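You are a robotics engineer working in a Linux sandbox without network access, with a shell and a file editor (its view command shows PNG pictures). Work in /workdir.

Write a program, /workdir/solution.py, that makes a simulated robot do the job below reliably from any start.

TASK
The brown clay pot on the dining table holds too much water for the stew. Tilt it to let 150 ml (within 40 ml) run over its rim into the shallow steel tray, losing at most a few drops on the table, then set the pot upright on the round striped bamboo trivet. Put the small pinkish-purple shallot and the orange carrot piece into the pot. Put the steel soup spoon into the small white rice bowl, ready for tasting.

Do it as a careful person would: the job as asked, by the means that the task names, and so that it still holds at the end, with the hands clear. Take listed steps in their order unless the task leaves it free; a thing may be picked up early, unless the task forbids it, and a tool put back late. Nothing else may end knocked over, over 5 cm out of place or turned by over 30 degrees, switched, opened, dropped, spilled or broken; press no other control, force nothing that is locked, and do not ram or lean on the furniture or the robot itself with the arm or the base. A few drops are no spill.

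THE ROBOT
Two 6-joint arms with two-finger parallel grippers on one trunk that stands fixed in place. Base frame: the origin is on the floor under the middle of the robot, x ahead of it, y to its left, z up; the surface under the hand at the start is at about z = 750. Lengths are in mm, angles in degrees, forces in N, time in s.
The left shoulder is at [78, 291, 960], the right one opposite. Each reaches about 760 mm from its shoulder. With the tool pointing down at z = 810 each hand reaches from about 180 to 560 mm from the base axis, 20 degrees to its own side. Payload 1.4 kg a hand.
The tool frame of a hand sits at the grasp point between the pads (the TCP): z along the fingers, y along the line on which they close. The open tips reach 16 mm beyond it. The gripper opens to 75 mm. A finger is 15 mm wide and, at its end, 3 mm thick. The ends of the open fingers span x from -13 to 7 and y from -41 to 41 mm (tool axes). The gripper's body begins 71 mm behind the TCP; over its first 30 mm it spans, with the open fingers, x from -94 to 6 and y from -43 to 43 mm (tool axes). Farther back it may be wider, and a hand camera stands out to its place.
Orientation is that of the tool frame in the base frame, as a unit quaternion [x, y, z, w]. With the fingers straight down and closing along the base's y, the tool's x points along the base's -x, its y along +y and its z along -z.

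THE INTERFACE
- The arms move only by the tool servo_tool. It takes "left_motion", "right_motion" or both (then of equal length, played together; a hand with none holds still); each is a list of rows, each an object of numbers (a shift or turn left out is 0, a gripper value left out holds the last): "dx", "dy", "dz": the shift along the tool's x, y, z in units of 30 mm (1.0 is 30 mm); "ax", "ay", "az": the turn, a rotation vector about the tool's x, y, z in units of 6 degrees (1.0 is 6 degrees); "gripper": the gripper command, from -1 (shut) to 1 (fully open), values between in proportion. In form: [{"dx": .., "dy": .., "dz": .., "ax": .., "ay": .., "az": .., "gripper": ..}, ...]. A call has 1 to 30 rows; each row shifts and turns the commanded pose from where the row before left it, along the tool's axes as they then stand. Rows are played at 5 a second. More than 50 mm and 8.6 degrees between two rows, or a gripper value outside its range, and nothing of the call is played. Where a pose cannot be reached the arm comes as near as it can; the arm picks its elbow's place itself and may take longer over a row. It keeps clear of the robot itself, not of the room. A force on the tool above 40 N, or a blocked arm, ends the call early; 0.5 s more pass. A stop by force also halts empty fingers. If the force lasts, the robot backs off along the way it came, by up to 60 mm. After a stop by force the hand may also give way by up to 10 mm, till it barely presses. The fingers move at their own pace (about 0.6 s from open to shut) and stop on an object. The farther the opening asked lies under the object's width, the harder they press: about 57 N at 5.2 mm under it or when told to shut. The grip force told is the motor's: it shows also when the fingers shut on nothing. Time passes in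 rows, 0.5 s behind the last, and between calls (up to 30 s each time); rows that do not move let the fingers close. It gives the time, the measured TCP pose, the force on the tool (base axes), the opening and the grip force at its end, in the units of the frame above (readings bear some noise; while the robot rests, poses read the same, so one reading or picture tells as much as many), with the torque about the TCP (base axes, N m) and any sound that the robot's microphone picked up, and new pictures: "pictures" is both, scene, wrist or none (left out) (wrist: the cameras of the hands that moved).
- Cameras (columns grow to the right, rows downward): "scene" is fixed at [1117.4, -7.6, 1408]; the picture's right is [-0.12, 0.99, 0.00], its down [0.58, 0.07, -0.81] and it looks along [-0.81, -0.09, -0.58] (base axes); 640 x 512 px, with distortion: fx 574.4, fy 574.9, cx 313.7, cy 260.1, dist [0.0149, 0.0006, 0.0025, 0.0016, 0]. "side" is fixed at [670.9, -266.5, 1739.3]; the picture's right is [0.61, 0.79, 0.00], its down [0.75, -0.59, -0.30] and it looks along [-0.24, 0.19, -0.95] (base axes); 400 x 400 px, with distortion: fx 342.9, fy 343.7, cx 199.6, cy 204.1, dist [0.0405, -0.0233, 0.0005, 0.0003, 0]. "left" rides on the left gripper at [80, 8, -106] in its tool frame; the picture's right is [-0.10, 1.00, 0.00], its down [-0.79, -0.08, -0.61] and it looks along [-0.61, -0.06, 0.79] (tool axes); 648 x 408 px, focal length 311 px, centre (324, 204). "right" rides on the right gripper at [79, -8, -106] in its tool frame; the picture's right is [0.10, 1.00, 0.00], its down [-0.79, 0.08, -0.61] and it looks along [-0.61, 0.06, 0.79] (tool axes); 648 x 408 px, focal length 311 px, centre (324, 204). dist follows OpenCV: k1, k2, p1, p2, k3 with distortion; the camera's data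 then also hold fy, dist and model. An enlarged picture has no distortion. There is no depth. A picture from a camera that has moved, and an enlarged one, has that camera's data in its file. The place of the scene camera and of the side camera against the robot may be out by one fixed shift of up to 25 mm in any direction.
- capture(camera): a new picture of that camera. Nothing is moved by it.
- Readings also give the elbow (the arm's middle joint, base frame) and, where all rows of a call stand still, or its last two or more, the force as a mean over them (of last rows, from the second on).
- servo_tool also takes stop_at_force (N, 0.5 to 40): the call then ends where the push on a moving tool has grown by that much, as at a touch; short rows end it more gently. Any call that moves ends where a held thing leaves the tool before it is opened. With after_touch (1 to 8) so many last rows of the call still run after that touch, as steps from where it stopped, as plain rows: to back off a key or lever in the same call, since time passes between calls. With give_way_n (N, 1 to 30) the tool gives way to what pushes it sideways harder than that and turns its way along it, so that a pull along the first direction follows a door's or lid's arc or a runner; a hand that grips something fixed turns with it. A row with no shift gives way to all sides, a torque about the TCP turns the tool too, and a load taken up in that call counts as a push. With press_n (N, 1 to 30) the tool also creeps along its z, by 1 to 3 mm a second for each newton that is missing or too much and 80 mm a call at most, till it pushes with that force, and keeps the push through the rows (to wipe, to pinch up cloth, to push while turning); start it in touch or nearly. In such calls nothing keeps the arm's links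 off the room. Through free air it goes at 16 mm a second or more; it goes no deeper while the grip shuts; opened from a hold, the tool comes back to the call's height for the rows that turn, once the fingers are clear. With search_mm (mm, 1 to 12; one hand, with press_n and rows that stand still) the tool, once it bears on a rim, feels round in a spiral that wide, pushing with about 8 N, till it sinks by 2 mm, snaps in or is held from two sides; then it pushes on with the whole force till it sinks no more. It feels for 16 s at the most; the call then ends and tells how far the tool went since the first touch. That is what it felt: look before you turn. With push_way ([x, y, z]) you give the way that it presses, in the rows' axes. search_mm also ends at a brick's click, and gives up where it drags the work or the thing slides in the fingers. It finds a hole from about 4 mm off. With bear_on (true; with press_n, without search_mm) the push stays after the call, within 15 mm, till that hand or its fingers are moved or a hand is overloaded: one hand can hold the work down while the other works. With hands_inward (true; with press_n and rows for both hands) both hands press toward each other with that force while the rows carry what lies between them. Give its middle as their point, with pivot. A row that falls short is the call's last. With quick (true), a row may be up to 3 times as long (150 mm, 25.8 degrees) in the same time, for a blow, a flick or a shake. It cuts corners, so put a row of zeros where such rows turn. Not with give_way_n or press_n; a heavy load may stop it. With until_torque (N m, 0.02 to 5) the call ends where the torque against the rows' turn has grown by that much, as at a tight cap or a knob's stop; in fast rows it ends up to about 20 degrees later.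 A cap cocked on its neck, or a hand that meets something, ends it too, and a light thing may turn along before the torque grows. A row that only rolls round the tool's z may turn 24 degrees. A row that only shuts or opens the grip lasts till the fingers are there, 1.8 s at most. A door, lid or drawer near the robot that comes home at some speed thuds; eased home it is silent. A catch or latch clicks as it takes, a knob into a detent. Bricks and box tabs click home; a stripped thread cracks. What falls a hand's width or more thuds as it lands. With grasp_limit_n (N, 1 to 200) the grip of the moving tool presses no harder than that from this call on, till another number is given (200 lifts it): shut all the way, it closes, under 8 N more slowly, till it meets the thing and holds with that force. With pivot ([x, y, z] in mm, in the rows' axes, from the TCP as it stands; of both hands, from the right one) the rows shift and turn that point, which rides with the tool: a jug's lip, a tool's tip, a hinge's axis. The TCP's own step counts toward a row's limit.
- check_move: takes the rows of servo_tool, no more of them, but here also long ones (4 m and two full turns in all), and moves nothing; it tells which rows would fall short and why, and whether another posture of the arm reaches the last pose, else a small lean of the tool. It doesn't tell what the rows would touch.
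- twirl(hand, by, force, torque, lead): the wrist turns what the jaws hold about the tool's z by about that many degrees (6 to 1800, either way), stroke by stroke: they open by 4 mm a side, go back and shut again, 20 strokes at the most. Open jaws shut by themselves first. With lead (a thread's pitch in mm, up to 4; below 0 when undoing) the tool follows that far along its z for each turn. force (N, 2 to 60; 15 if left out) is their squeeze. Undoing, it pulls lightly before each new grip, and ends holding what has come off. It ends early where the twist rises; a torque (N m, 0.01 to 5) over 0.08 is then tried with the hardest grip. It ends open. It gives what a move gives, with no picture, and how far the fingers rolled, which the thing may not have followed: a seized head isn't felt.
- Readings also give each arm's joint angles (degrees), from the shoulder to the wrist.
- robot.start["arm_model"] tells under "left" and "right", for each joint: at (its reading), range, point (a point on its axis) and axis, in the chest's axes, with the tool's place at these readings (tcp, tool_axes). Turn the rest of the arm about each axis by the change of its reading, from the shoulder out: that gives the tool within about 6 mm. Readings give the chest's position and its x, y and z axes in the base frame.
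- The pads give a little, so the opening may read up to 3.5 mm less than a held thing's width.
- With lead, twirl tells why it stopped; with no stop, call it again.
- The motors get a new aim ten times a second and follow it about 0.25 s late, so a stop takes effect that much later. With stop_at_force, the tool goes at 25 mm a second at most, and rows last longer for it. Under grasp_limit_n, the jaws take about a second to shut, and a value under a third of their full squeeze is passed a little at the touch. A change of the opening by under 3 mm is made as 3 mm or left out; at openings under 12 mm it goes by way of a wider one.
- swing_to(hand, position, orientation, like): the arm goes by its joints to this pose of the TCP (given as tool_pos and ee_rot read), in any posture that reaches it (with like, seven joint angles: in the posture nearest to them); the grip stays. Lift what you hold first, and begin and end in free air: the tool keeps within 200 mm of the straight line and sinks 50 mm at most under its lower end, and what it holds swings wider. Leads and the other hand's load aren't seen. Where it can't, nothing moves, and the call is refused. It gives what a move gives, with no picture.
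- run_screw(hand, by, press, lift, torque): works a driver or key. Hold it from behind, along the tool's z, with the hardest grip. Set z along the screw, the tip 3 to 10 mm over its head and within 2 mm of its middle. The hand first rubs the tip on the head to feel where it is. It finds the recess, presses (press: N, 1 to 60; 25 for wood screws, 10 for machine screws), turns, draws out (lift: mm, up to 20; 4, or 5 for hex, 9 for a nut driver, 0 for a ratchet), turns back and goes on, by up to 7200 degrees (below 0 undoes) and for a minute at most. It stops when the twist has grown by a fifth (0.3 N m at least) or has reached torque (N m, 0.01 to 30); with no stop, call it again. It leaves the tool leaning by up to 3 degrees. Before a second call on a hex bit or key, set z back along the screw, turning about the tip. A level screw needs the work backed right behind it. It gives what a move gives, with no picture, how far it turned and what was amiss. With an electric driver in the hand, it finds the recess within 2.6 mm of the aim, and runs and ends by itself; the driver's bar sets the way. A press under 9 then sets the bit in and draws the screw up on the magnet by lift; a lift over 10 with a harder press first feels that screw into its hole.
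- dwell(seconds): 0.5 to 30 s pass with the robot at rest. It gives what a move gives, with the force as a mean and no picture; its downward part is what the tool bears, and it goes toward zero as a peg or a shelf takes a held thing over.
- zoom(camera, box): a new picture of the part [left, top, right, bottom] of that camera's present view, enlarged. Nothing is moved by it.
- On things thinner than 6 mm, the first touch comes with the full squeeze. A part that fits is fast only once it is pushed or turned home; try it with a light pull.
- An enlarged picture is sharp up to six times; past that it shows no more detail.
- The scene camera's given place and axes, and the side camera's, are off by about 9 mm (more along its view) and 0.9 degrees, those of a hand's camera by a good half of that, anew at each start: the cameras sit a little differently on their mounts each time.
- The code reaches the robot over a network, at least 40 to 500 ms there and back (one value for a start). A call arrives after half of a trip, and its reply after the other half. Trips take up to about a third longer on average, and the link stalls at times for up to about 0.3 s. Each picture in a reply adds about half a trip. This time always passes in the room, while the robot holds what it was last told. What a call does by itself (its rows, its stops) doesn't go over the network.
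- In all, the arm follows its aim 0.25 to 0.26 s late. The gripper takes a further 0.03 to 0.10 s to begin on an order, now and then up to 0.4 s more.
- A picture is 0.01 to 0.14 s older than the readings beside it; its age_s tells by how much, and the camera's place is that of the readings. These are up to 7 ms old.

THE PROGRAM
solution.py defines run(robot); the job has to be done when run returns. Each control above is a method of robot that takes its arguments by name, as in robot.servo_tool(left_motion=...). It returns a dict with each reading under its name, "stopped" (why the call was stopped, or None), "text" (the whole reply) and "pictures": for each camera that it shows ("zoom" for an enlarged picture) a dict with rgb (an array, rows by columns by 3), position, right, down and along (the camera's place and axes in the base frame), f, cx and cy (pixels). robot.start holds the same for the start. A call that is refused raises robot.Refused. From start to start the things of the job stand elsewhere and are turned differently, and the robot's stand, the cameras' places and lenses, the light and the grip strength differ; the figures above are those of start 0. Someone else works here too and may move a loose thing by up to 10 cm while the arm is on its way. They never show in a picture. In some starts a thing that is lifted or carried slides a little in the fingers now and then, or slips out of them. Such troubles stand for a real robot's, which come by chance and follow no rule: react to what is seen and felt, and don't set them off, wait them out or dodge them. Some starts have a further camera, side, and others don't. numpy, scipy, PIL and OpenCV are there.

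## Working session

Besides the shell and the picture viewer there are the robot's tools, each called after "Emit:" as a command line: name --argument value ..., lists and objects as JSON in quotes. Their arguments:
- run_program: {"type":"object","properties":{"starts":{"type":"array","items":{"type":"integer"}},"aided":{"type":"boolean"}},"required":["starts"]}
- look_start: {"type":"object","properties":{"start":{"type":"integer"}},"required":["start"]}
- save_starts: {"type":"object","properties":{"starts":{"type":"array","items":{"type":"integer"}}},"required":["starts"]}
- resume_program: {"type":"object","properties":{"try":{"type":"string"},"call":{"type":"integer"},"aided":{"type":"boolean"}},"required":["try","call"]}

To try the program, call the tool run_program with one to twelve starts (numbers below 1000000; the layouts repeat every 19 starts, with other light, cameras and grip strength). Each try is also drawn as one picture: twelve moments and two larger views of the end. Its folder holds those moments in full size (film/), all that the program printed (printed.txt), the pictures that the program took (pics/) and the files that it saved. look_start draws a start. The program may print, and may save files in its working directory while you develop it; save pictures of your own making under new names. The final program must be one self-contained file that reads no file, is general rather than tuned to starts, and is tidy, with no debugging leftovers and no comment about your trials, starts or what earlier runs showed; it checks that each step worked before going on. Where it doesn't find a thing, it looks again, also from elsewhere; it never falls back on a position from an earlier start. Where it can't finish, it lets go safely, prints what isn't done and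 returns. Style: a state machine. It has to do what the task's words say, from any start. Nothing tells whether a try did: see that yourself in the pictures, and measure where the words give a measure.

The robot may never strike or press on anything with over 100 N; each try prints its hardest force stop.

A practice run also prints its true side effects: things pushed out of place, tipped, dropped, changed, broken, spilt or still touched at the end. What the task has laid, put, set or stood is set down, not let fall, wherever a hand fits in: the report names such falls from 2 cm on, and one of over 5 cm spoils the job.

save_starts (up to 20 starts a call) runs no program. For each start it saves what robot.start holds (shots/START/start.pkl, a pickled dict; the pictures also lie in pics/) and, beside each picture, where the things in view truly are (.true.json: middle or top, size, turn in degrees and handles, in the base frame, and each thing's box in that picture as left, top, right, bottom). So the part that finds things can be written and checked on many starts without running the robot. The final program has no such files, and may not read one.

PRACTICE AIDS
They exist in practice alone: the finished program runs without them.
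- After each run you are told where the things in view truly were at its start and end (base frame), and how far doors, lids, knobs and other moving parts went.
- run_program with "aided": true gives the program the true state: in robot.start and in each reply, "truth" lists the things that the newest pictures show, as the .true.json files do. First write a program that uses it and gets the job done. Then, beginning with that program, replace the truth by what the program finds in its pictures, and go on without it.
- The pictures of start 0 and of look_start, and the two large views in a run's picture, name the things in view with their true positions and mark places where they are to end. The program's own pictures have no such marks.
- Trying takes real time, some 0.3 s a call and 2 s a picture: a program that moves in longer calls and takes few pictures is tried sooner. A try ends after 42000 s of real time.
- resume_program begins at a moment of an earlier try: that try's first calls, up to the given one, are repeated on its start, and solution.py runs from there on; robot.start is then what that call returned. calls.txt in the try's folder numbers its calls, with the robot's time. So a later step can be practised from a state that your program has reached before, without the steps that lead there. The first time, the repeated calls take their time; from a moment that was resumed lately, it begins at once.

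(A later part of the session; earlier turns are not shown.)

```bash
        self.let_go(SPOON_OPENING)

    def pass_spoon(self):
        """Lays the spoon on the table for the other hand to take."""
        self.rest_spoon(self.other_arm())
        self.use(self.other_arm())
        return self.next_step()

    def check_spoon(self):
        self.sight(BOWL)
        self.look_into(BOWL)  #DEV
        return self.finish_step()

    # Endings -----------------------------------------------------------------

    def recover(self):
        if self.held is not None:
            self.arm.grip(0)
            self.check_grip()
            if self.held is POT and tilt_of(self.arm.hand @ self.hold) > 8:
                self.tilt_to(0.0)
        elif self.arm.hand[2, 3] < TABLE + 75:
            self.let_go(max(self.arm.width + 10, RIM_OPENING))
        return self.next_step()

    def review(self):
        """Clears the hands away and sees that the pot still stands on the trivet."""
        self.make_way()
        if self.glance(POT) and span(self.things[POT], self.things[TRIVET]) > 35:
            self.todo.append(STAND)
            raise Trouble("the pot has left the trivet")
        return None

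    def give_up(self):
        if self.held is POT:
            self.rest_pot(self.arm)
        elif self.held is SPOON:
            self.rest_spoon(self.arm)
        elif self.held is not None:
            self.visit(self.cleared * [1, 1, 0] + UP * TABLE, 110.0)
        return self.put_down_here

    def put_down_here(self):
        """Lowers what is still held until it stands, lets go and clears the hands away."""
        arm = self.arm
        if self.held is not None:
            bottom = (arm.hand @ self.hold)[2, 3] - POT_HEIGHT if self.held is POT else arm.hand[2, 3] - 22
            arm.lower(bottom - TABLE)
            self.let_go(arm.width + 20)
        elif arm.hand[2, 3] < TABLE + 75:
            self.let_go(max(arm.width + 10, RIM_OPENING))
        self.make_way()
        return None


def run(robot):
    Job(robot).run()
E
python3 - <<'E'
p='/workdir/dev/src/60_job.py'; s=open(p).read()
s=s.replace('''        self.cleared = TABLE_MIDDLE             # the place from which the pot was taken
''','''        self.cleared = TABLE_MIDDLE             # the place from which the pot was taken
        self.passes = 0                         # how often the pot was set down on the way
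''')
open(p,'w').write(s)
p='/workdir/dev/src/40_arm.py'; s=open(p).read()
s=s.replace('''    def park(self):''','''    def lower(self, depth):
        """Sinks by that many mm, or till the hand or its load touches something."""
        step = dict(zip(("dx", "dy", "dz"), (-self.aim[2, :3] * depth / CALL_ROWS / 30).tolist()))
        self.take_in(self.robot.servo_tool(**{self.side + "_motion": [step] * CALL_ROWS}, stop_at_force=12))
        self.rebase()

    def park(self):''')
open(p,'w').write(s)
E
python3 - <<'E'
from lib import *
t=pour_tilts(16,483,333); print(t.round(1),(-np.diff(np.r_[483,volumes_left(483,t)])*5).round())
for d in (-1,1): print(483-volumes_left(483,t+d)[-1])
t=np.r_[16.06+9.94*eased(24),np.full(18,26.),26-7*eased(9)]; print(484-volumes_left(484,t)[-1])
E
cat t20.py
```

```text
[16.4 17.5 19.1 21.1 23.2 25.4 27.3 29.  30.1 30.5 30.5 30.5 30.5 29.8 28.2 25.9 23.2 20.6 18.3 16.6 16. ] [ -0.  -0.  -0.   6.  30.  66. 100. 120. 120. 100.  74.  57.  45.  26.   5.  -0.  -0.  -0.  -0.  -0.  -0.]
131.69424193627628
167.87771443397122
112.02782859074665
from lib import *
import time
class R: pass
for s in range(19):
    r=R(); r.start=load(s); T=truth(s)
    arms=[Arm(r,sd) for sd in ('right','left')]
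    th={k:true_pose(T[n],k) for n,k in KINDS.items()}
    t=time.time(); arm,grip,lip=plan_pot_grip(arms,th,True); t1=time.time()-t
    lean=180-tilt_of(grip); oth=without(th,POT)
    m=pour_merits(arm,th[TRAY],grip,lip,without(oth,TRAY)); d=YAWS[m>m.max()-0.15]
    pots=standing(place(th[TRIVET]),758); sm=stand_merits(arm,pots,grip,without(oth,TRIVET))
    A=raised(th[POT],33); B=pouring(th[TRAY],YAWS[m.argmax()],lip,0.); 
    t=time.time(); w1=plan_carry(arm,A,B,grip,oth); t2=time.time()-t
    if sm.max()>FEASIBLE: C=raised(pots[sm.argmax()],25); rel=''
    else:
        C=plan_pot_rest(arm,arms[1],grip,oth,place(th[POT])); a2,g2,_=plan_pot_grip(arms,{**th,POT:C},False); rel=f'RELAY {place(C)} {a2.side} {stand_merits(a2,pots,g2,without(oth,TRIVET)).max():.2f}'; C=raised(C,33)
    w2=plan_carry(arm,B,C,grip,oth)
    print(s,arm.side,f'lean {lean:.0f} lip {lip:.0f} pour {m.max():.2f} dirs {wrap(d).min():.0f}..{wrap(d).max():.0f} stand {sm.max():.2f} rows {len(w1)} {len(w2)} t {t1:.1f} {t2:.1f}',rel,end=' | ')
    c0=place(th[POT]); th[POT]=pots[sm.argmax()]
    items={F:shift(T[F.name]['centre'])@spin('z',T[F.name]['yaw']) for F in (SHALLOT,CARROT)}
    o=[plan_food_grip(arms[1],F,items,th) for F in items]+[plan_food_drop(arms[1],CARROT,place(th[POT])+[0,18,-37],th)]
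    print(*[f'{w:.2f}/{180-tilt_of(g):.0f}' for g,w in o],end=' | ')
    a,g=plan_spoon_grip(arms,th); oth=without(th,SPOON); lay=plan_spoon_lay(a,g,oth)[1]
    print(a.side,f'{180-tilt_of(g):.0f} {spoon_take_merits(a,th[SPOON],g,oth):.2f} {lay:.2f}',end=' ')
    if lay<FEASIBLE:
        t=time.time(); th[SPOON]=plan_spoon_rest(a,arms[1],g,oth,c0); a,g=plan_spoon_grip(arms,th); print(place(th[SPOON]),a.side,f'{plan_spoon_lay(a,g,oth)[1]:.2f} t {time.time()-t:.1f}',end='')
    print()
```

```bash
cd /workdir/dev; ls; wc -l src/*.py; cat src/60_job.py
```

```text
build.py
core0.py
devhead.py
dry.py
exp1.py
exp2.py
exp3.py
geo.py
kin0.py
lib.py
looks.pkl
src
src_old
starts.py
t1.py
t10.py
t11.py
t12.py
t13.py
t14.py
t15.py
t16.py
t17.py
t18.py
t19.py
t2.py
t20.py
t21.py
t22.py
t23.py
t24.py
t25.py
t26.py
t3.py
t4.py
t5.py
t6.py
t7.py
t8.py
t9.py
util.py
v.py
wet.py
  125 src/10_geometry.py
   72 src/20_kinematics.py
  160 src/30_views.py
   44 src/33_hand.py
  181 src/35_things.py
   61 src/37_food.py
   98 src/39_water.py
  208 src/40_arm.py
  288 src/50_plans.py
  687 src/60_job.py
 1924 total
# ----------------------------------------------------------------------------
# The job, as a state machine. Each state returns the next one.
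# ----------------------------------------------------------------------------

WANTED_ML, LEAST_ML = 150.0, 120.0
POT_WEIGHT, WATER_WEIGHT = 4.6, 0.00981     # N, and N a ml
FOOD_GRIP, SPOON_GRIP, FULL_GRIP = 12.0, 30.0, 200.0
WIDTHS = {POT: (1.3, 14), SPOON: (4, 17), SHALLOT: (15, 38), CARROT: (15, 33)}      # of a good grip
TABLE_MIDDLE, TABLE_HALF = np.array([420.0, 0.0, TABLE]), (270, 470)
ATTEMPTS = 7

POUR = "pour 150 ml into the tray"
STAND = "stand the pot on the trivet"
ADD_SHALLOT = "put the shallot into the pot"
ADD_CARROT = "put the carrot piece into the pot"
LAY_SPOON = "put the spoon into the rice bowl"
FOODS = {ADD_SHALLOT: SHALLOT, ADD_CARROT: CARROT}


def losses(before, after):
    """By how many ml the water has sunk, for each camera that saw it both times."""
    return [before[name] - after[name] for name in before if before[name] and after.get(name)]


class Job:
    def __init__(self, robot):
        self.robot = robot
        self.arms = [Arm(robot, side) for side in ("right", "left")]
        self.cameras = [FixedCamera(robot, name) for name in ("scene", "side") if name in robot.start["pictures"]]
        self.todo = [POUR, STAND, ADD_SHALLOT, ADD_CARROT, LAY_SPOON]
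        self.things, self.items = {}, {}        # last known poses of the dishes and of the food
        self.arm = self.arms[0]                 # the arm at work
        self.held, self.hold = None, None       # what it holds, and its pose in the tool frame
        self.full, self.poured = None, 0.0      # ml in the pot at first, and ml let out
        self.first_marks, self.marks = {}, {}   # ml that each camera saw: at first, and before a pour
        self.meant = 0.0                        # ml that the last pour should have let out
        self.lip = self.direction = None        # of the pour: in the pot's frame and in the room
        self.cleared = TABLE_MIDDLE             # the place from which the pot was taken
        self.passes = 0                         # how often the pot was set down on the way

    def run(self):
        state, failures = self.survey, Counter()
        while state is not None:
            note('STATE', state.__name__)  #DEV
            try:
                state = state()
            except (Trouble, self.robot.Refused) as trouble:
                print(f"Trouble: {trouble}.")
                note('TROUBLE', trouble)  #DEV
                step = tuple(self.todo[:1])
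                failures[step] += 1
                if failures[step] < ATTEMPTS:
                    state = self.recover
                else:
                    state = {ATTEMPTS: self.give_up, ATTEMPTS + 1: self.put_down_here}.get(failures[step])
        print("Not done: " + "; ".join(self.todo) + "." if self.todo else "The job is done.")

    def next_step(self):
        if not self.todo:
            return self.review
        if not {POT, TRAY, TRIVET, BOWL} <= {*self.things, self.held}:
            return self.survey
        take, bring = {POUR: (self.take_pot, self.carry_to_tray),
                       STAND: (self.take_pot, self.stand_pot),
                       ADD_SHALLOT: (self.spot_food, self.drop_food),
                       ADD_CARROT: (self.spot_food, self.drop_food),
                       LAY_SPOON: (self.take_spoon, self.lay_spoon)}[self.todo[0]]
        return take if self.held is None else bring

    def finish_step(self):
        self.todo.pop(0)
        return self.next_step()

    # Handling ----------------------------------------------------------------

    def other_arm(self):
        return next(arm for arm in self.arms if arm is not self.arm)

    def use(self, arm):
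        self.arm = arm
        self.other_arm().park()

    def hover(self, goal_at, look, **options):
        """Stops short of a goal and looks, until the goal stays put; returns the goal and the last view."""
        goal = goal_at()
        for _ in range(4):
            self.arm.travel(backed(goal), **options)
            view = look()
            aimed, goal = goal, goal_at()
            if view is not None and np.all(np.less(apart(aimed, goal), (22, 15))):
                return goal, view
        raise Trouble("the hand's camera does not show the thing where it should be")

    def descend(self, goal):
        self.arm.line(goal @ shift([0, 0, -22]))
        self.arm.line(goal, pace=7.0, touching=True)

    def close_on(self, thing, force, *stages):
        self.arm.grip(*stages, 0, force=force)
        note('closed', self.arm.width)  #DEV
        if not WIDTHS[thing][0] < self.arm.width < WIDTHS[thing][1]:
            raise Trouble(f"the fingers have missed the {thing.name}")
        self.held = thing

    def check_grip(self):
        if self.arm.width < WIDTHS[self.held][0]:
            name, self.held, self.arm.load = self.held.name, None, NO_LOAD
            raise Trouble(f"the {name} has slipped out of the fingers")

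    def let_go(self, opening):
        self.arm.grip(opening)
        self.held, self.arm.load = None, NO_LOAD
        self.arm.unsettle(3.0)
        self.arm.line(backed(self.arm.hand))

    # Looking -----------------------------------------------------------------

    def top_of(self, kind, pose):
        """The height of a thing's top, by what it stands on."""
        for base, lift in ((TRIVET, TRIVET_HEIGHT), (TRAY, TRAY_FLOOR - TABLE)):
            if kind is POT and base in self.things and span(pose, self.things[base]) < 70:
                return TABLE + lift + kind.height
        return TABLE + kind.height

    def flat(self, kind, pose):
        return raised(upright(pose), self.top_of(kind, pose) - pose[2, 3])

    def blank_pot(self, view):
        pot = self.arm.hand @ self.hold if self.held is POT else self.things.get(POT)
        if pot is not None:
            view.hide(carry(pot, np.vstack([ring(AROUND, POT_OUTSIDE + 3, z) for z in (2, -POT_HEIGHT)])))
        return view

    def seen_by(self, camera, kind):
        """Where a fixed camera shows a thing, and the enlarged view of it; None if it does not."""
        height, tilt = (4.0, 0.5) if camera.levelled else (15.0, 1.5)
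        spread = [10, 10, height, tilt, tilt, 4 if kind.period else 0]
        clear = self.blank_pot if self.held is POT else lambda view: view
        for rough, score in likely_poses(clear(camera.view()), kind, TABLE_MIDDLE + UP * kind.height, TABLE_HALF):
            zoom = camera.close_up(place(rough), kind.radius + 25) if score > 0.3 else None
            if zoom is not None:
                pose, support = kind.outline.fit([clear(zoom)], rough, spread, 12, least=0.55)
                note('zoomed', camera.name, kind.name, place(pose), yaw_of(pose), score, support)  #DEV
                if support > (0.62 if kind is TRIVET else 0.74):
                    return pose @ spin("z", handle_turn(zoom, pose)[0] if kind is POT else 0.0), zoom
        return None

    def glance(self, kind):
        """Renews a thing's place from the fixed cameras; tells whether one showed it."""
        for camera in self.cameras:
            found = self.seen_by(camera, kind)
            if found:
                self.things[kind] = self.flat(kind, found[0])
                return True
        return False

    def make_way(self):
        self.other_arm().park()
        if self.held is None:
            self.arm.park()

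    def visit(self, spot, distance=160.0):
        """Takes a hand to where it looks down on a spot; tells whether one can."""
        arms = self.arms if self.held is None else [self.arm]
        worth, arm, pose = max((plan_vantage(arm, spot, distance, self.things) for arm in arms),
                               key=lambda plan: plan[0])
        if worth < FEASIBLE or self.held is POT:
            return False
        self.use(arm)
        arm.travel(pose, opening=FULL_OPENING if self.held is None else None)
        return True

    def vantages(self, near):
        """Visits spots all over the table, those near a point first."""
        spots = patch((300, 430, 560), (-300, -100, 100, 300)) + UP * TABLE
        return filter(self.visit, sorted(spots, key=lambda spot: np.linalg.norm((spot - near)[:2])))

    def find(self, kind):
        """Finds a thing; the hands make way or go searching if need be."""
        if self.glance(kind):
            return
        self.make_way()
        if self.glance(kind):
            return
        for spot in self.vantages(place(self.things[kind]) if kind in self.things else TABLE_MIDDLE):
            if self.look_at(kind, shift(spot), 170):
                return
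        raise Trouble(f"the {kind.name} is not to be seen")

    def look_at(self, kind, near, half=120):
        """Renews a thing's place from the hand's camera; returns the view if it showed it."""
        view, middle = self.arm.view(), np.r_[near[:2, 3], self.top_of(kind, near)]
        spread = [12, 12, 3, 0.3, 0.3, 4] if kind is SPOON else [15, 15, 15, 4, 4, 4 if kind.period else 0]
        pose, support, score = best_match(view, kind, middle, (half, half), spread, 16)
        note('look', kind.name, pose if pose is None else place(pose), support, score)  #DEV
        if support < 0.62 or score < 0.2:
            return None
        if kind is POT:
            turned, clearness = handle_turn(view, pose)
            as_before = yaw_of(self.things[POT]) - yaw_of(pose) if POT in self.things else turned
            pose = pose @ spin("z", as_before if clearness < 0.3 or abs(wrap(turned - as_before, 180)) < 15 else turned)
        if kind is not SPOON:
            pose = self.arm.align(pose, UP, self.top_of(kind, pose))
        self.things[kind] = self.flat(kind, pose)
        view.frame = self.things[kind] @ inverse(pose) @ self.arm.hand @ self.arm.eye
        return view

    def sight(self, kind):
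        """The hand's view of a thing. If it does not show it, the thing is found anew."""
        view = self.look_at(kind, self.things[kind])
        if view is None:
            arm = self.arm
            self.find(kind)
            self.use(arm)
        return view

    def confirm(self, kind):
        """Renews the place of a thing that the pot partly hides; tells whether it was seen."""
        known = self.things[kind]
        zooms = (camera.close_up(place(known), kind.radius + 40) for camera in self.cameras if camera.levelled)
        for view in filter(None, zooms):
            pose, support = kind.outline.fit([self.blank_pot(view)], known,
                                             [8, 8, 1, 0.3, 0.3, 2 if kind.period else 0], 14, least=0.3)
            note('confirm', kind.name, place(pose) - place(known), support)  #DEV
            if support > 0.5:
                self.things[kind] = self.flat(kind, pose)
                return True
        return self.glance(kind)

    def pot_from_room(self, pot, spread, reach):
        """The first good fit of the pot's rim by a fixed camera: its name, its view and the pose."""
        for camera in self.cameras:
            zoom = camera.close_up(place(pot), POT.radius + reach) if camera.levelled else None
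            if zoom is not None:
                seen, support = POT.outline.fit([zoom], pot, spread, reach)
                note('room', camera.name, place(seen) - place(pot), tilt_of(seen), support)  #DEV
                if support > 0.5:
                    return camera.name, zoom, seen
        return None

    def survey(self):
        self.make_way()
        known = None
        for camera in self.cameras:
            found = None if camera.levelled else self.seen_by(camera, POT)
            if found:
                pot, zoom = found
                self.first_marks.setdefault(camera.name, water_seen(zoom, pot))
                known = place(self.flat(POT, pot)) if known is None else known
                camera.level_by(pot, known)
        for kind in (TRAY, TRIVET, BOWL, POT):
            if kind is not self.held:
                self.find(kind)
        self.glance(SPOON)
        return self.next_step()

    # The pot -----------------------------------------------------------------

    def take_pot(self):
        self.find(POT)
        planned = self.things[POT]
        arm, grip, self.lip = plan_pot_grip(self.arms, self.things, POUR in self.todo)
        self.use(arm)
        _, view = self.hover(lambda: self.things[POT] @ grip, lambda: self.sight(POT), opening=RIM_OPENING)
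        pot = self.things[POT]
        if span(pot, planned) > 45 or abs(wrap(yaw_of(pot) - yaw_of(planned))) > 12:
            raise Trouble("the pot is not where it was")
        found = self.pot_from_room(pot, [20, 20, 1.5, 0.3, 0.3, 0], 35)
        self.tie(found[2] if found else planned, pot)
        if self.full is None:
            self.first_marks["hand"] = water_seen(view, pot)
            self.full = self.first_marks.get("scene") or self.first_marks["hand"]
            note('water', self.first_marks)  #DEV
        if self.full is None:
            raise Trouble("the water's level is not to be seen")

        arm.line(pot @ grip, pace=15.0)
        pot, support = POT.outline.fit([arm.view()], pot, [5, 5, 4, 1.5, 1.5, 0], 12)
        note('at rim', place(pot) - place(self.things[POT]), support)  #DEV
        if support < 0.3:
            raise Trouble("the pot is not between the fingers")
        if apart(arm.hand, pot @ grip)[0] > 7:
            arm.line(upright(pot) @ grip, pace=5.0)
        self.hold = inverse(arm.hand) @ pot
        self.close_on(POT, FULL_GRIP, 26, 18)
        self.cleared = place(self.things.pop(POT))
        return self.lift_pot

    def tie(self, seen, known):
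        """From now on the fixed cameras agree with the hand on where things are."""
        offset = slide(seen, known)
        for camera in self.cameras:
            camera.move(offset)
        self.things.update({kind: offset @ pose for kind, pose in without(self.things, POT).items()})

    def pot_load(self, pot, water):
        weight = POT_WEIGHT + WATER_WEIGHT * water
        middle = POT_WEIGHT * -0.62 * POT_HEIGHT * UP + WATER_WEIGHT * water * water_middle(water, pot[2, :3])
        return weight, carry(self.hold, middle / weight)

    def move_pot(self, pots, borne=1.0, waters=None, touching=False):
        """Takes the held pot through poses; borne is the share of its weight that the hand bears."""
< truncated lines 358-394 >
...elf.arm.hand @ self.hold, goal, inverse(self.hold), self.things))
        self.marks = self.watch_pot()

    def carry_over(self, kind, goal_at):
        """Carries the pot to a goal over a thing that is seen to be there; returns the goal, or None."""
        self.glance(kind)
        start, looked_twice = upright(self.arm.hand @ self.hold), False
        for _ in range(4):
            expected, goal = self.things[kind], goal_at()
            if goal is None:
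                return None
            self.carry_pot(goal)
            if self.confirm(kind) or looked_twice:
                if span(expected, self.things[kind]) < 18:
                    return slide(expected, self.things[kind]) @ goal
            else:
                self.carry_pot(start)
                self.find(kind)
                looked_twice = True
        raise Trouble(f"the {kind.name} does not stay in its place")

    def carry_to_tray(self):
        def goal_at():
            tray, grip = self.things[TRAY], inverse(self.hold)
            merits = (pour_merits(self.arm, tray, grip, self.lip, without(self.things, TRAY))
                      - 0.002 * self.arm.effort(pouring(tray, YAWS, self.lip, 0.0) @ grip))
            self.direction = YAWS[np.argmax(merits)]
            note('direction', self.direction, wrap(self.direction - yaw_of(tray), 180), merits.max())  #DEV
            return pouring(tray, self.direction, self.lip, 0.0) if merits.max() > FEASIBLE else None

        return self.pass_pot if self.carry_over(TRAY, goal_at) is None else self.pour

    def tilt_now(self):
        return np.degrees(np.arcsin((self.arm.hand @ self.hold)[:3, 2] @ ring(self.direction)))

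    def tilt_through(self, tilts):
        """Tilts the pot over the tray, mending in the first rows what its pose is off."""
        tray, pot = self.things[TRAY], self.arm.hand @ self.hold
        start = pouring(tray, self.direction, self.lip, self.tilt_now())
        mend = inverse(start) @ blend(pot, start, np.r_[eased(6), np.ones(len(tilts) - 6)])
        waters = volumes_left(self.full - self.poured, tilts)
        self.poured = self.full - waters[-1]
        self.move_pot(pouring(tray, self.direction, self.lip, tilts) @ mend, waters=waters, touching=True)

    def tilt_to(self, tilt):
        now = self.tilt_now()
        self.tilt_through(now + (tilt - now) * eased(max(8, int(abs(tilt - now) / 1.4))))

    def pour(self):
        water, tray = self.full - self.poured, self.things[TRAY]
        self.meant = WANTED_ML - self.poured
        for margin in (7.0, 3.5):
            self.tilt_to(brim_tilt(water) - margin)
            self.watch_pot()
        self.confirm(TRAY)
        if span(tray, self.things[TRAY]) > 15:
            raise Trouble("the tray has been moved")
        tilts = pour_tilts(self.tilt_now(), water, water - self.meant)
        note('tilts', tilts[0], tilts.max())  #DEV
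        self.tilt_through(tilts)
        self.robot.dwell(seconds=2.5)
        self.watch_pot()  #DEV
        self.tilt_to(0.0)
        return self.check_pour

    def check_pour(self):
        self.robot.dwell(seconds=1.0)
        before, self.marks = self.marks, self.watch_pot()
        self.poured += np.median([self.meant, *losses(before, self.marks)]) - self.meant
        note('losses', losses(before, self.marks), self.poured)  #DEV
        return self.pour if self.poured < LEAST_ML else self.finish_step()

    def set_pot_down(self, goal):
        start = self.arm.hand @ self.hold
        self.move_pot(blend(start, raised(goal, -3), np.r_[eased(11), np.ones(4)]),
                      np.r_[np.ones(9), 1 - eased(6)], touching=True)
        self.things[POT] = goal
        self.let_go(RIM_OPENING)

    def stand_pot(self):
        def goal_at():
            pots, grip = standing(place(self.things[TRIVET]), TABLE + TRIVET_HEIGHT), inverse(self.hold)
            merits = (stand_merits(self.arm, pots, grip, without(self.things, TRIVET))
                      - 0.001 * self.arm.effort(pots @ grip))
            note('stand', merits.max())  #DEV
            return raised(pots[np.argmax(merits)], CARRY_HEIGHT - TRIVET_HEIGHT) if merits.max() > FEASIBLE else None

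        self.glance(BOWL)
        goal = self.carry_over(TRIVET, goal_at)
        if goal is None:
            return self.pass_pot
        self.set_pot_down(raised(goal, TRIVET_HEIGHT - CARRY_HEIGHT))
        return self.check_pot

    def rest_pot(self, taker):
        self.glance(SPOON)
        goal = plan_pot_rest(self.arm, taker, inverse(self.hold), self.things, self.cleared)
        self.carry_pot(raised(goal, CARRY_HEIGHT))
        self.set_pot_down(goal)

    def pass_pot(self):
        """Stands the pot on the table, to be taken again with a grip or a hand that reaches."""
        self.rest_pot(self.other_arm() if self.todo[0] == STAND else self.arm)
        self.passes += 1
        if self.passes > 1:
            raise Trouble("the pot had to be set down again")
        return self.next_step()

    def check_pot(self):
        view = self.sight(POT)
        pot = self.things[POT]
        self.confirm(TRIVET)
        note('off centre', span(pot, self.things[TRIVET]))  #DEV
        if span(pot, self.things[TRIVET]) > 22:
            raise Trouble("the pot does not stand on the middle of the trivet")
        marks = {"hand": view and water_seen(view, pot)}
        found = self.pot_from_room(pot, [8, 8, 1.5, 0.3, 0.3, 0], 16)
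        if found:
            marks[found[0]] = water_seen(*found[1:])
        seen = losses(self.first_marks, marks)
        note('water after', marks, seen)  #DEV
        if seen and max(seen) < LEAST_ML - 4 and self.todo[1:2] == [ADD_SHALLOT]:
            self.poured = np.mean(seen)
            self.todo.insert(0, POUR)
            raise Trouble(f"only {self.poured:.0f} ml have been poured")
        print(f"About {np.mean(seen or [self.poured]):.0f} ml have been poured.")
        return self.finish_step()

    # The food ----------------------------------------------------------------

    def note_food(self, view):
        """Renews the places of the pieces of food that a view shows whole in the bowl."""
        bowl, eye = self.things[BOWL], place(view.frame)
        for food in FOODS.values():
            for pose in food.sightings(view, bowl[2, 3] + BOWL_INSIDE[0, 1])[::-1]:
                share = (bowl[2, 3] - pose[2, 3]) / (eye[2] - pose[2, 3])
                over_rim = shift(place(pose) + share * (eye - place(pose)))
                if span(pose, bowl) < BOWL_RIM - 12 and span(over_rim, bowl) < BOWL_RIM - 0.6 * food.width:
                    self.items[food] = pose
        note('foods', {f.name: place(p) for f, p in self.items.items()})  #DEV

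    def in_pot(self, food, view):
        """Tells whether a view shows a piece of food in the pot, and notes its place."""
        pot = self.things[POT]
        poses = [pose for pose in food.sightings(view, pot[2, 3] + POT_FLOOR) if span(pose, pot) < POT_INSIDE]
        note('in pot', [place(p) - place(pot) for p in poses])  #DEV
        if poses:
            self.items[food] = poses[0]
        return bool(poses)

    def on_table(self, food, view, near, within):
        """Tells whether a view shows a piece of food on the table near a place, and notes where."""
        poses = [pose for pose in food.sightings(view, TABLE) if span(pose, near) < within
                 and all(span(pose, self.things[kind]) > 55 for kind in (POT, BOWL))]
        if poses:
            self.items[food] = min(poses, key=lambda pose: span(pose, near))
        return bool(poses)

    def look_into(self, kind):
        """A steep view from the hand into the bowl or the pot."""
        for _ in range(3):
            aimed = self.things[kind]
            if not self.visit(place(aimed) - 40 * UP, 115.0):
                break
            view = self.sight(kind)
            if view is not None and span(aimed, self.things[kind]) < 30:
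                return view
        raise Trouble(f"no hand can look into the {kind.name}")

    def spot_food(self):
        food = FOODS[self.todo[0]]
        self.glance(BOWL)
        view = self.look_into(BOWL)
        self.items = {other: pose for other, pose in without(self.items, food).items()
                      if span(pose, self.things[POT]) < POT_RIM}
        self.note_food(view)
        return self.pick_food if food in self.items else self.seek_food

    def seek_food(self):
        """Looks for a piece of food that has left the bowl: in the pot, then on the table."""
        food, bowl = FOODS[self.todo[0]], self.things[BOWL]
        if self.in_pot(food, self.look_into(POT)):
            return self.finish_step()
        self.make_way()
        for camera in self.cameras:
            if self.on_table(food, camera.view(), bowl, 450) and self.visit(place(self.items[food]), 130.0):
                if self.on_table(food, self.arm.view(), self.items[food], 60):
                    return self.pick_food
        for spot in self.vantages(place(bowl)):
            if self.on_table(food, self.arm.view(), shift(spot), 170):
                return self.pick_food
        raise Trouble(f"the {food.name} is not to be seen")

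    def pick_food(self):
        food = FOODS[self.todo[0]]

        def goal_at():
            goal, worth = plan_food_grip(self.arm, food, self.items, self.things)
            note('food grip', worth, 180 - tilt_of(goal))  #DEV
            if worth < FEASIBLE:
                raise Trouble(f"there is no room to grip the {food.name}")
            return goal

        def look():
            bowl = self.things[BOWL]
            if span(self.items[food], bowl) > BOWL_RIM - 12:
                view = self.arm.view()
                return view if self.on_table(food, view, self.items[food], 120) else None
            view = self.sight(BOWL)
            if span(bowl, self.things[BOWL]) > 15:
                raise Trouble("the rice bowl has been moved")
            self.items.update({other: slide(bowl, self.things[BOWL]) @ pose for other, pose in self.items.items()
                               if span(pose, bowl) < BOWL_RIM})
            if view is not None:
                self.note_food(view)
            return view

        if plan_food_grip(self.arm, food, self.items, self.things)[1] < FEASIBLE:
            self.use(self.other_arm())
        self.descend(self.hover(goal_at, look, opening=food_opening(food))[0])
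        self.close_on(food, FOOD_GRIP)
        self.arm.line(backed(self.arm.hand))
        self.check_grip()
        return self.next_step()

    def drop_food(self):
        food = self.held

        def goal_at():
            self.check_grip()
            goal, worth = plan_food_drop(self.arm, food, self.items, self.things)
            if worth < FEASIBLE:
                raise Trouble("the pot is out of reach")
            return goal

        self.descend(self.hover(goal_at, lambda: self.sight(POT))[0])
        self.check_grip()
        self.let_go(food_opening(food))
        return self.check_food

    def check_food(self):
        food, view = FOODS[self.todo[0]], self.sight(POT)
        if not (view and self.in_pot(food, view) or self.in_pot(food, self.look_into(POT))):
            note('NOT IN POT')  #DEV
            return self.finish_step()  #DEV
            raise Trouble(f"the {food.name} is not to be seen in the pot")
        return self.finish_step()

    # The spoon ---------------------------------------------------------------

    def take_spoon(self):
        self.find(SPOON)
        planned = self.things[SPOON]
        arm, grip = plan_spoon_grip(self.arms, self.things)
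        self.use(arm)

        def goal_at():
            if np.any(np.greater(apart(self.things[SPOON], planned), (50, 20))):
                raise Trouble("the spoon is not where it was")
            return self.things[SPOON] @ grip

        self.descend(self.hover(goal_at, lambda: self.sight(SPOON), opening=SPOON_OPENING)[0])
        self.hold = inverse(grip)
        self.close_on(SPOON, SPOON_GRIP)
        del self.things[SPOON]
        arm.line(raised(arm.hand, STAND_OFF))
        self.check_grip()
        return self.next_step()

    def lay_spoon(self):
        grip = inverse(self.hold)
        if plan_spoon_lay(self.arm, grip, self.things)[1] < FEASIBLE:
            return self.pass_spoon

        def goal_at():
            self.check_grip()
            spoon, worth = plan_spoon_lay(self.arm, grip, self.things)
            if worth < FEASIBLE:
                raise Trouble("the rice bowl is out of reach")
            return spoon @ grip

        self.descend(self.hover(goal_at, lambda: self.sight(BOWL))[0])
        self.check_grip()
        self.let_go(SPOON_OPENING)
        return self.check_spoon

    def rest_spoon(self, taker):
        grip = inverse(self.hold)
        spoon = plan_spoon_rest(self.arm, taker, grip, self.things, self.cleared)
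        self.arm.travel(backed(spoon @ grip))
        self.descend(spoon @ grip)
        self.things[SPOON] = spoon
        self.let_go(SPOON_OPENING)

    def pass_spoon(self):
        """Lays the spoon on the table for the other hand to take."""
        self.rest_spoon(self.other_arm())
        self.use(self.other_arm())
        return self.next_step()

    def check_spoon(self):
        self.sight(BOWL)
        self.look_into(BOWL)  #DEV
        return self.finish_step()

    # Endings -----------------------------------------------------------------

    def recover(self):
        if self.held is not None:
            self.arm.grip(0)
            self.check_grip()
            if self.held is POT and tilt_of(self.arm.hand @ self.hold) > 8:
                self.tilt_to(0.0)
        elif self.arm.hand[2, 3] < TABLE + 75:
            self.let_go(max(self.arm.width + 10, RIM_OPENING))
        return self.next_step()

    def review(self):
        """Clears the hands away and sees that the pot still stands on the trivet."""
        self.make_way()
        if self.glance(POT) and span(self.things[POT], self.things[TRIVET]) > 35:
            self.todo.append(STAND)
            raise Trouble("the pot has left the trivet")
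        return None

    def give_up(self):
        if self.held is POT:
            self.rest_pot(self.arm)
        elif self.held is SPOON:
            self.rest_spoon(self.arm)
        elif self.held is not None:
            self.visit(self.cleared * [1, 1, 0] + UP * TABLE, 110.0)
        return self.put_down_here

    def put_down_here(self):
        """Lowers what is still held until it stands, lets go and clears the hands away."""
        arm = self.arm
        if self.held is not None:
            bottom = (arm.hand @ self.hold)[2, 3] - POT_HEIGHT if self.held is POT else arm.hand[2, 3] - 22
            arm.lower(bottom - TABLE)
            self.let_go(arm.width + 20)
        elif arm.hand[2, 3] < TABLE + 75:
            self.let_go(max(arm.width + 10, RIM_OPENING))
        self.make_way()
        return None


def run(robot):
    Job(robot).run()
```

```bash
cd /workdir/dev; sed -n 268,312p src/60_job.py; cat src/40_arm.py
```

```text
        found = self.pot_from_room(pot, [20, 20, 1.5, 0.3, 0.3, 0], 35)
        self.tie(found[2] if found else planned, pot)
        if self.full is None:
            self.first_marks["hand"] = water_seen(view, pot)
            self.full = self.first_marks.get("scene") or self.first_marks["hand"]
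            note('water', self.first_marks)  #DEV
        if self.full is None:
            raise Trouble("the water's level is not to be seen")

        arm.line(pot @ grip, pace=15.0)
        pot, support = POT.outline.fit([arm.view()], pot, [5, 5, 4, 1.5, 1.5, 0], 12)
        note('at rim', place(pot) - place(self.things[POT]), support)  #DEV
        if support < 0.3:
            raise Trouble("the pot is not between the fingers")
        if apart(arm.hand, pot @ grip)[0] > 7:
            arm.line(upright(pot) @ grip, pace=5.0)
        self.hold = inverse(arm.hand) @ pot
        self.close_on(POT, FULL_GRIP, 26, 18)
        self.cleared = place(self.things.pop(POT))
        return self.lift_pot

    def tie(self, seen, known):
        """From now on the fixed cameras agree with the hand on where things are."""
        offset = slide(seen, known)
        for camera in self.cameras:
            camera.move(offset)
        self.things.update({kind: offset @ pose for kind, pose in without(self.things, POT).items()})

    def pot_load(self, pot, water):
        weight = POT_WEIGHT + WATER_WEIGHT * water
        middle = POT_WEIGHT * -0.62 * POT_HEIGHT * UP + WATER_WEIGHT * water * water_middle(water, pot[2, :3])
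        return weight, carry(self.hold, middle / weight)

    def move_pot(self, pots, borne=1.0, waters=None, touching=False):
        """Takes the held pot through poses; borne is the share of its weight that the hand bears."""
        waters = np.full(len(pots), self.full - self.poured) if waters is None else waters
        loads = [(share * weight, point) for share, (weight, point)
                 in zip(np.broadcast_to(borne, len(pots)), map(self.pot_load, pots, waters))]
        self.arm.follow(pots @ inverse(self.hold), loads, touching=touching)
        self.check_grip()

    def watch_pot(self):
        """Measures how the pot sits in the fingers and in the room; returns the ml that each camera sees."""
        arm, marks = self.arm, {}
        view = arm.view()
# ----------------------------------------------------------------------------
# Moving a soft arm, and knowing where its hand truly is.
# ----------------------------------------------------------------------------

FULL_OPENING, CALL_ROWS = 75.0, 30
FRICTION = np.array([0.2, 0.65, 0.45, 0.3, 0.33, 0.35])      # degrees by which a joint trails
NOMINAL_JOINTS = np.array([0.0, 28.0, 113.0, 39.0, 90.0, 0.0])
PARKED_JOINTS = np.array([-50.0, 0.0, 100.0, 70.0, 90.0, 0.0])
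NO_LOAD = (0.0, np.zeros(3))

# The error of the readings: an offset of each joint, then a shift of the tool.
ERROR_SPREAD = np.array([0.5, 0.5, 0.4, 2.8, 2.0, 2.0, 1.0, 1.0, 1.5])
ERROR_WANDER = np.array([0.0, 0.1, 0.1, 0.5, 0.5, 0.3, 0.0, 0.0, 1.5])


class Trouble(Exception):
    """A step did not work out."""


def steps_for(poses, pace, turn_pace):
    """How many eased rows a way takes at no more than these mm and degrees a row."""
    lengths = np.array([apart(a, b) for a, b in zip(poses, poses[1:])]) * (len(poses) - 1)
    return max(2, int(np.ceil(1.5 * (lengths / [pace, turn_pace]).max())))


class Arm:
    def __init__(self, robot, side):
        self.robot, self.side = robot, side
        self.take_in(robot.start)
        self.aim = self.read
        self.trim = np.zeros(6)
        self.load = NO_LOAD
        self.error, self.doubt = np.zeros(9), np.diag(ERROR_SPREAD ** 2)
        picture = robot.start["pictures"][side]
        self.eye = mount_error(picture, self.read, self.width) @ inverse(self.read) @ View(picture).frame

    def take_in(self, reply):
        self.read = shift(reply[self.side + "_tool_pos"])
        self.read[:3, :3] = Rotation.from_quat(reply[self.side + "_ee_rot"]).as_matrix()
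        self.joints = joints_for(self.side, self.read)
        self.width = reply[self.side + "_width"]

    def drift(self, error):
        nominal = place(tool_at(self.side, [NOMINAL_JOINTS, NOMINAL_JOINTS + error[:6]]))
        return shift(error[6:] + nominal[0] - nominal[1])

    def hand_with(self, error):
        return self.drift(error) @ tool_at(self.side, self.joints + error[:6])

    @property
    def hand(self):
        return self.hand_with(self.error)

    def readings_for(self, poses):
        return joints_for(self.side, inverse(self.drift(self.error)) @ poses) - self.error[:6]

    def leeway(self, poses):
        joints = self.readings_for(poses)
        return np.minimum(joints - JOINT_LOW, JOINT_HIGH - joints).min(-1)

    def effort(self, poses):
        return np.abs(self.readings_for(poses) - self.joints).max(-1)

    def unsettle(self, amount):
        self.doubt = self.doubt + amount * np.diag(ERROR_WANDER ** 2)

    def align(self, pose, normal, height, vague=1.2):
        """Learns from a thing's true normal and its height (to vague mm); pose is where it seems to be.

        Returns the thing's pose as it seems afterwards.
        """
        relative = inverse(self.hand) @ pose

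        def misfit(error):
            seen = self.hand_with(error) @ relative
            return np.r_[np.degrees(seen[:2, 2] - normal[:2]), seen[2, 3] - height]

        now = misfit(self.error)
        slopes = np.column_stack([(misfit(self.error + nudge) - now) * 100 for nudge in np.eye(9) / 100])
        expected = np.linalg.inv(slopes @ self.doubt @ slopes.T + np.diag([0.35, 0.35, vague]) ** 2)
        note('align', self.side, now, round(now @ expected @ now, 1))  #DEV
        if now @ expected @ now < 40:
            gain = self.doubt @ slopes.T @ expected
            self.error = self.error - gain @ now
            self.doubt = self.doubt - gain @ slopes @ self.doubt
        else:
            self.unsettle(3.0)
        return self.hand @ relative

    def view(self):
        """A new picture from the hand's camera, with the fingers blanked."""
        view, hand = View(self.robot.capture(camera=self.side)["pictures"][self.side]), self.hand
        view.frame = hand @ self.eye
        for body in (*on_both_fingers(FINGER_HULL, self.width), PALM_HULL):
            view.hide(carry(hand, body))
        return view

    def play(self, rows, **options):
        for first in range(0, len(rows), CALL_ROWS):
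            reply = self.robot.servo_tool(**{self.side + "_motion": rows[first:first + CALL_ROWS]}, **options)
            self.take_in(reply)
            if reply["stopped"]:
                self.rebase()
                raise Trouble(f"the {self.side} arm was stopped: {reply['stopped']}")

    def rebase(self):
        self.aim = tool_at(self.side, self.joints - sag(self.side, self.joints, *self.load) + self.trim)

    def follow(self, poses, loads=None, opening=None, touching=False):
        """Takes the hand through poses, a row each, leading by what friction and load cost."""
        wanted = self.readings_for(np.asarray(poses))
        loads = loads or [self.load] * len(wanted)
        sags = sag(self.side, wanted, *map(np.array, zip(*loads)))
        lead = joints_for(self.side, self.aim) - self.joints + sag(self.side, self.joints, *self.load)
        steps, leads = np.diff(wanted, axis=0, prepend=[self.joints]), []
        for step in steps:
            lead = np.clip(lead + 3 * step, self.trim - FRICTION, self.trim + FRICTION)
            leads.append(lead)
        rows = []
        for aim in tool_at(self.side, wanted - sags + leads):
            distance, angle = apart(self.aim, aim)
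            parts = int(max(distance / 49, angle / 8.4)) + 1
            for part in blend(self.aim, aim, np.arange(1, parts + 1) / parts):
                change, self.aim = inverse(self.aim) @ part, part
                rows.append(dict(zip(("dx", "dy", "dz", "ax", "ay", "az"),
                                     np.r_[place(change) / 30, turn_of(change) / 6].tolist())))
        if opening is not None:
            rows[0]["gripper"] = 2 * opening / FULL_OPENING - 1
        self.load = loads[-1]
        self.unsettle(min(np.abs(steps.sum(0)).max() / 40, 1.5) + 0.05)
        self.play(rows)
        short = wanted[-1] - self.joints
        note('moved', self.side, len(rows), 'short', short, 'miss', place(poses[-1]) - place(self.hand), 'q', self.joints.round())  #DEV
        if np.abs(short).max() > (8.0 if touching else 3.0):
            self.rebase()
            raise Trouble(f"the {self.side} hand did not get where it was sent")
        if not touching:
            self.trim = np.clip(self.trim + 0.6 * short, -2.5, 2.5)

    def line(self, goal, pace=25.0, **options):
        start = self.hand
        self.follow(blend(start, goal, eased(steps_for([start, goal], pace, 6.0))), **options)

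    def travel(self, goal, **options):
        """Goes to a pose by way of the joints, in an arch that clears the things on the table."""
        if self.leeway(goal) < 0:
            raise Trouble(f"the {self.side} hand cannot reach that far")
        start = self.hand
        first, last = joints_for(self.side, np.array([start, goal]))
        arch = np.clip(880 - min(start[2, 3], goal[2, 3]), 0, apart(start, goal)[0] / 4)

        def way(share):
            poses = tool_at(self.side, first + share[:, None] * (last - first))
            poses[:, 2, 3] = start[2, 3] + share * (goal - start)[2, 3] + arch * np.sin(np.pi * share)
            return poses

        self.follow(way(eased(steps_for(way(np.linspace(0, 1, 9)), 48.0, 8.0))), **options)

    def lower(self, depth):
        """Sinks by that many mm, or till the hand or its load touches something."""
        step = dict(zip(("dx", "dy", "dz"), (-self.aim[2, :3] * depth / CALL_ROWS / 30).tolist()))
        self.take_in(self.robot.servo_tool(**{self.side + "_motion": [step] * CALL_ROWS}, stop_at_force=12))
        self.rebase()

    def park(self):
        goal = tool_at(self.side, PARKED_JOINTS)
        if apart(self.hand, goal)[0] > 60:
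            self.travel(goal)

    def grip(self, *openings, force=None):
        options = {} if force is None else {"grasp_limit_n": force}
        self.play([{"gripper": 2 * opening / FULL_OPENING - 1} for opening in openings], **options)


class FixedCamera:
    """A camera in the room. Its given place is corrected from what it sees."""

    def __init__(self, robot, name):
        self.robot, self.name = robot, name
        self.given = View(robot.start["pictures"][name])
        self.correction = np.eye(4)
        self.levelled = False

    def corrected(self, picture):
        view = View(picture)
        view.frame = self.correction @ view.frame
        return view

    def view(self):
        return self.corrected(self.robot.capture(camera=self.name)["pictures"][self.name])

    def close_up(self, point, radius):
        """An enlarged picture around a point; None if the point is out of view."""
        point = carry(inverse(self.correction), point)
        middle, size = self.given.pixel(point), np.array(self.given.lab.shape[1::-1])
        if not (np.all(middle > 0) and np.all(middle < size)):
            return None
        half = radius * self.given.focal[0] / np.linalg.norm(point - place(self.given.frame))
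        box = np.r_[np.maximum(middle - half, 0), np.minimum(middle + half, size)].astype(int).tolist()
        return self.corrected(self.robot.zoom(camera=self.name, box=box)["pictures"]["zoom"])

    def move(self, change):
        self.correction = change @ self.correction

    def level_by(self, seen, known):
        """Learns from a thing that stands upright at a known place."""
        self.move(shift(known) @ swing(seen[:3, 2], UP) @ shift(-place(seen)))
        self.levelled = True
```

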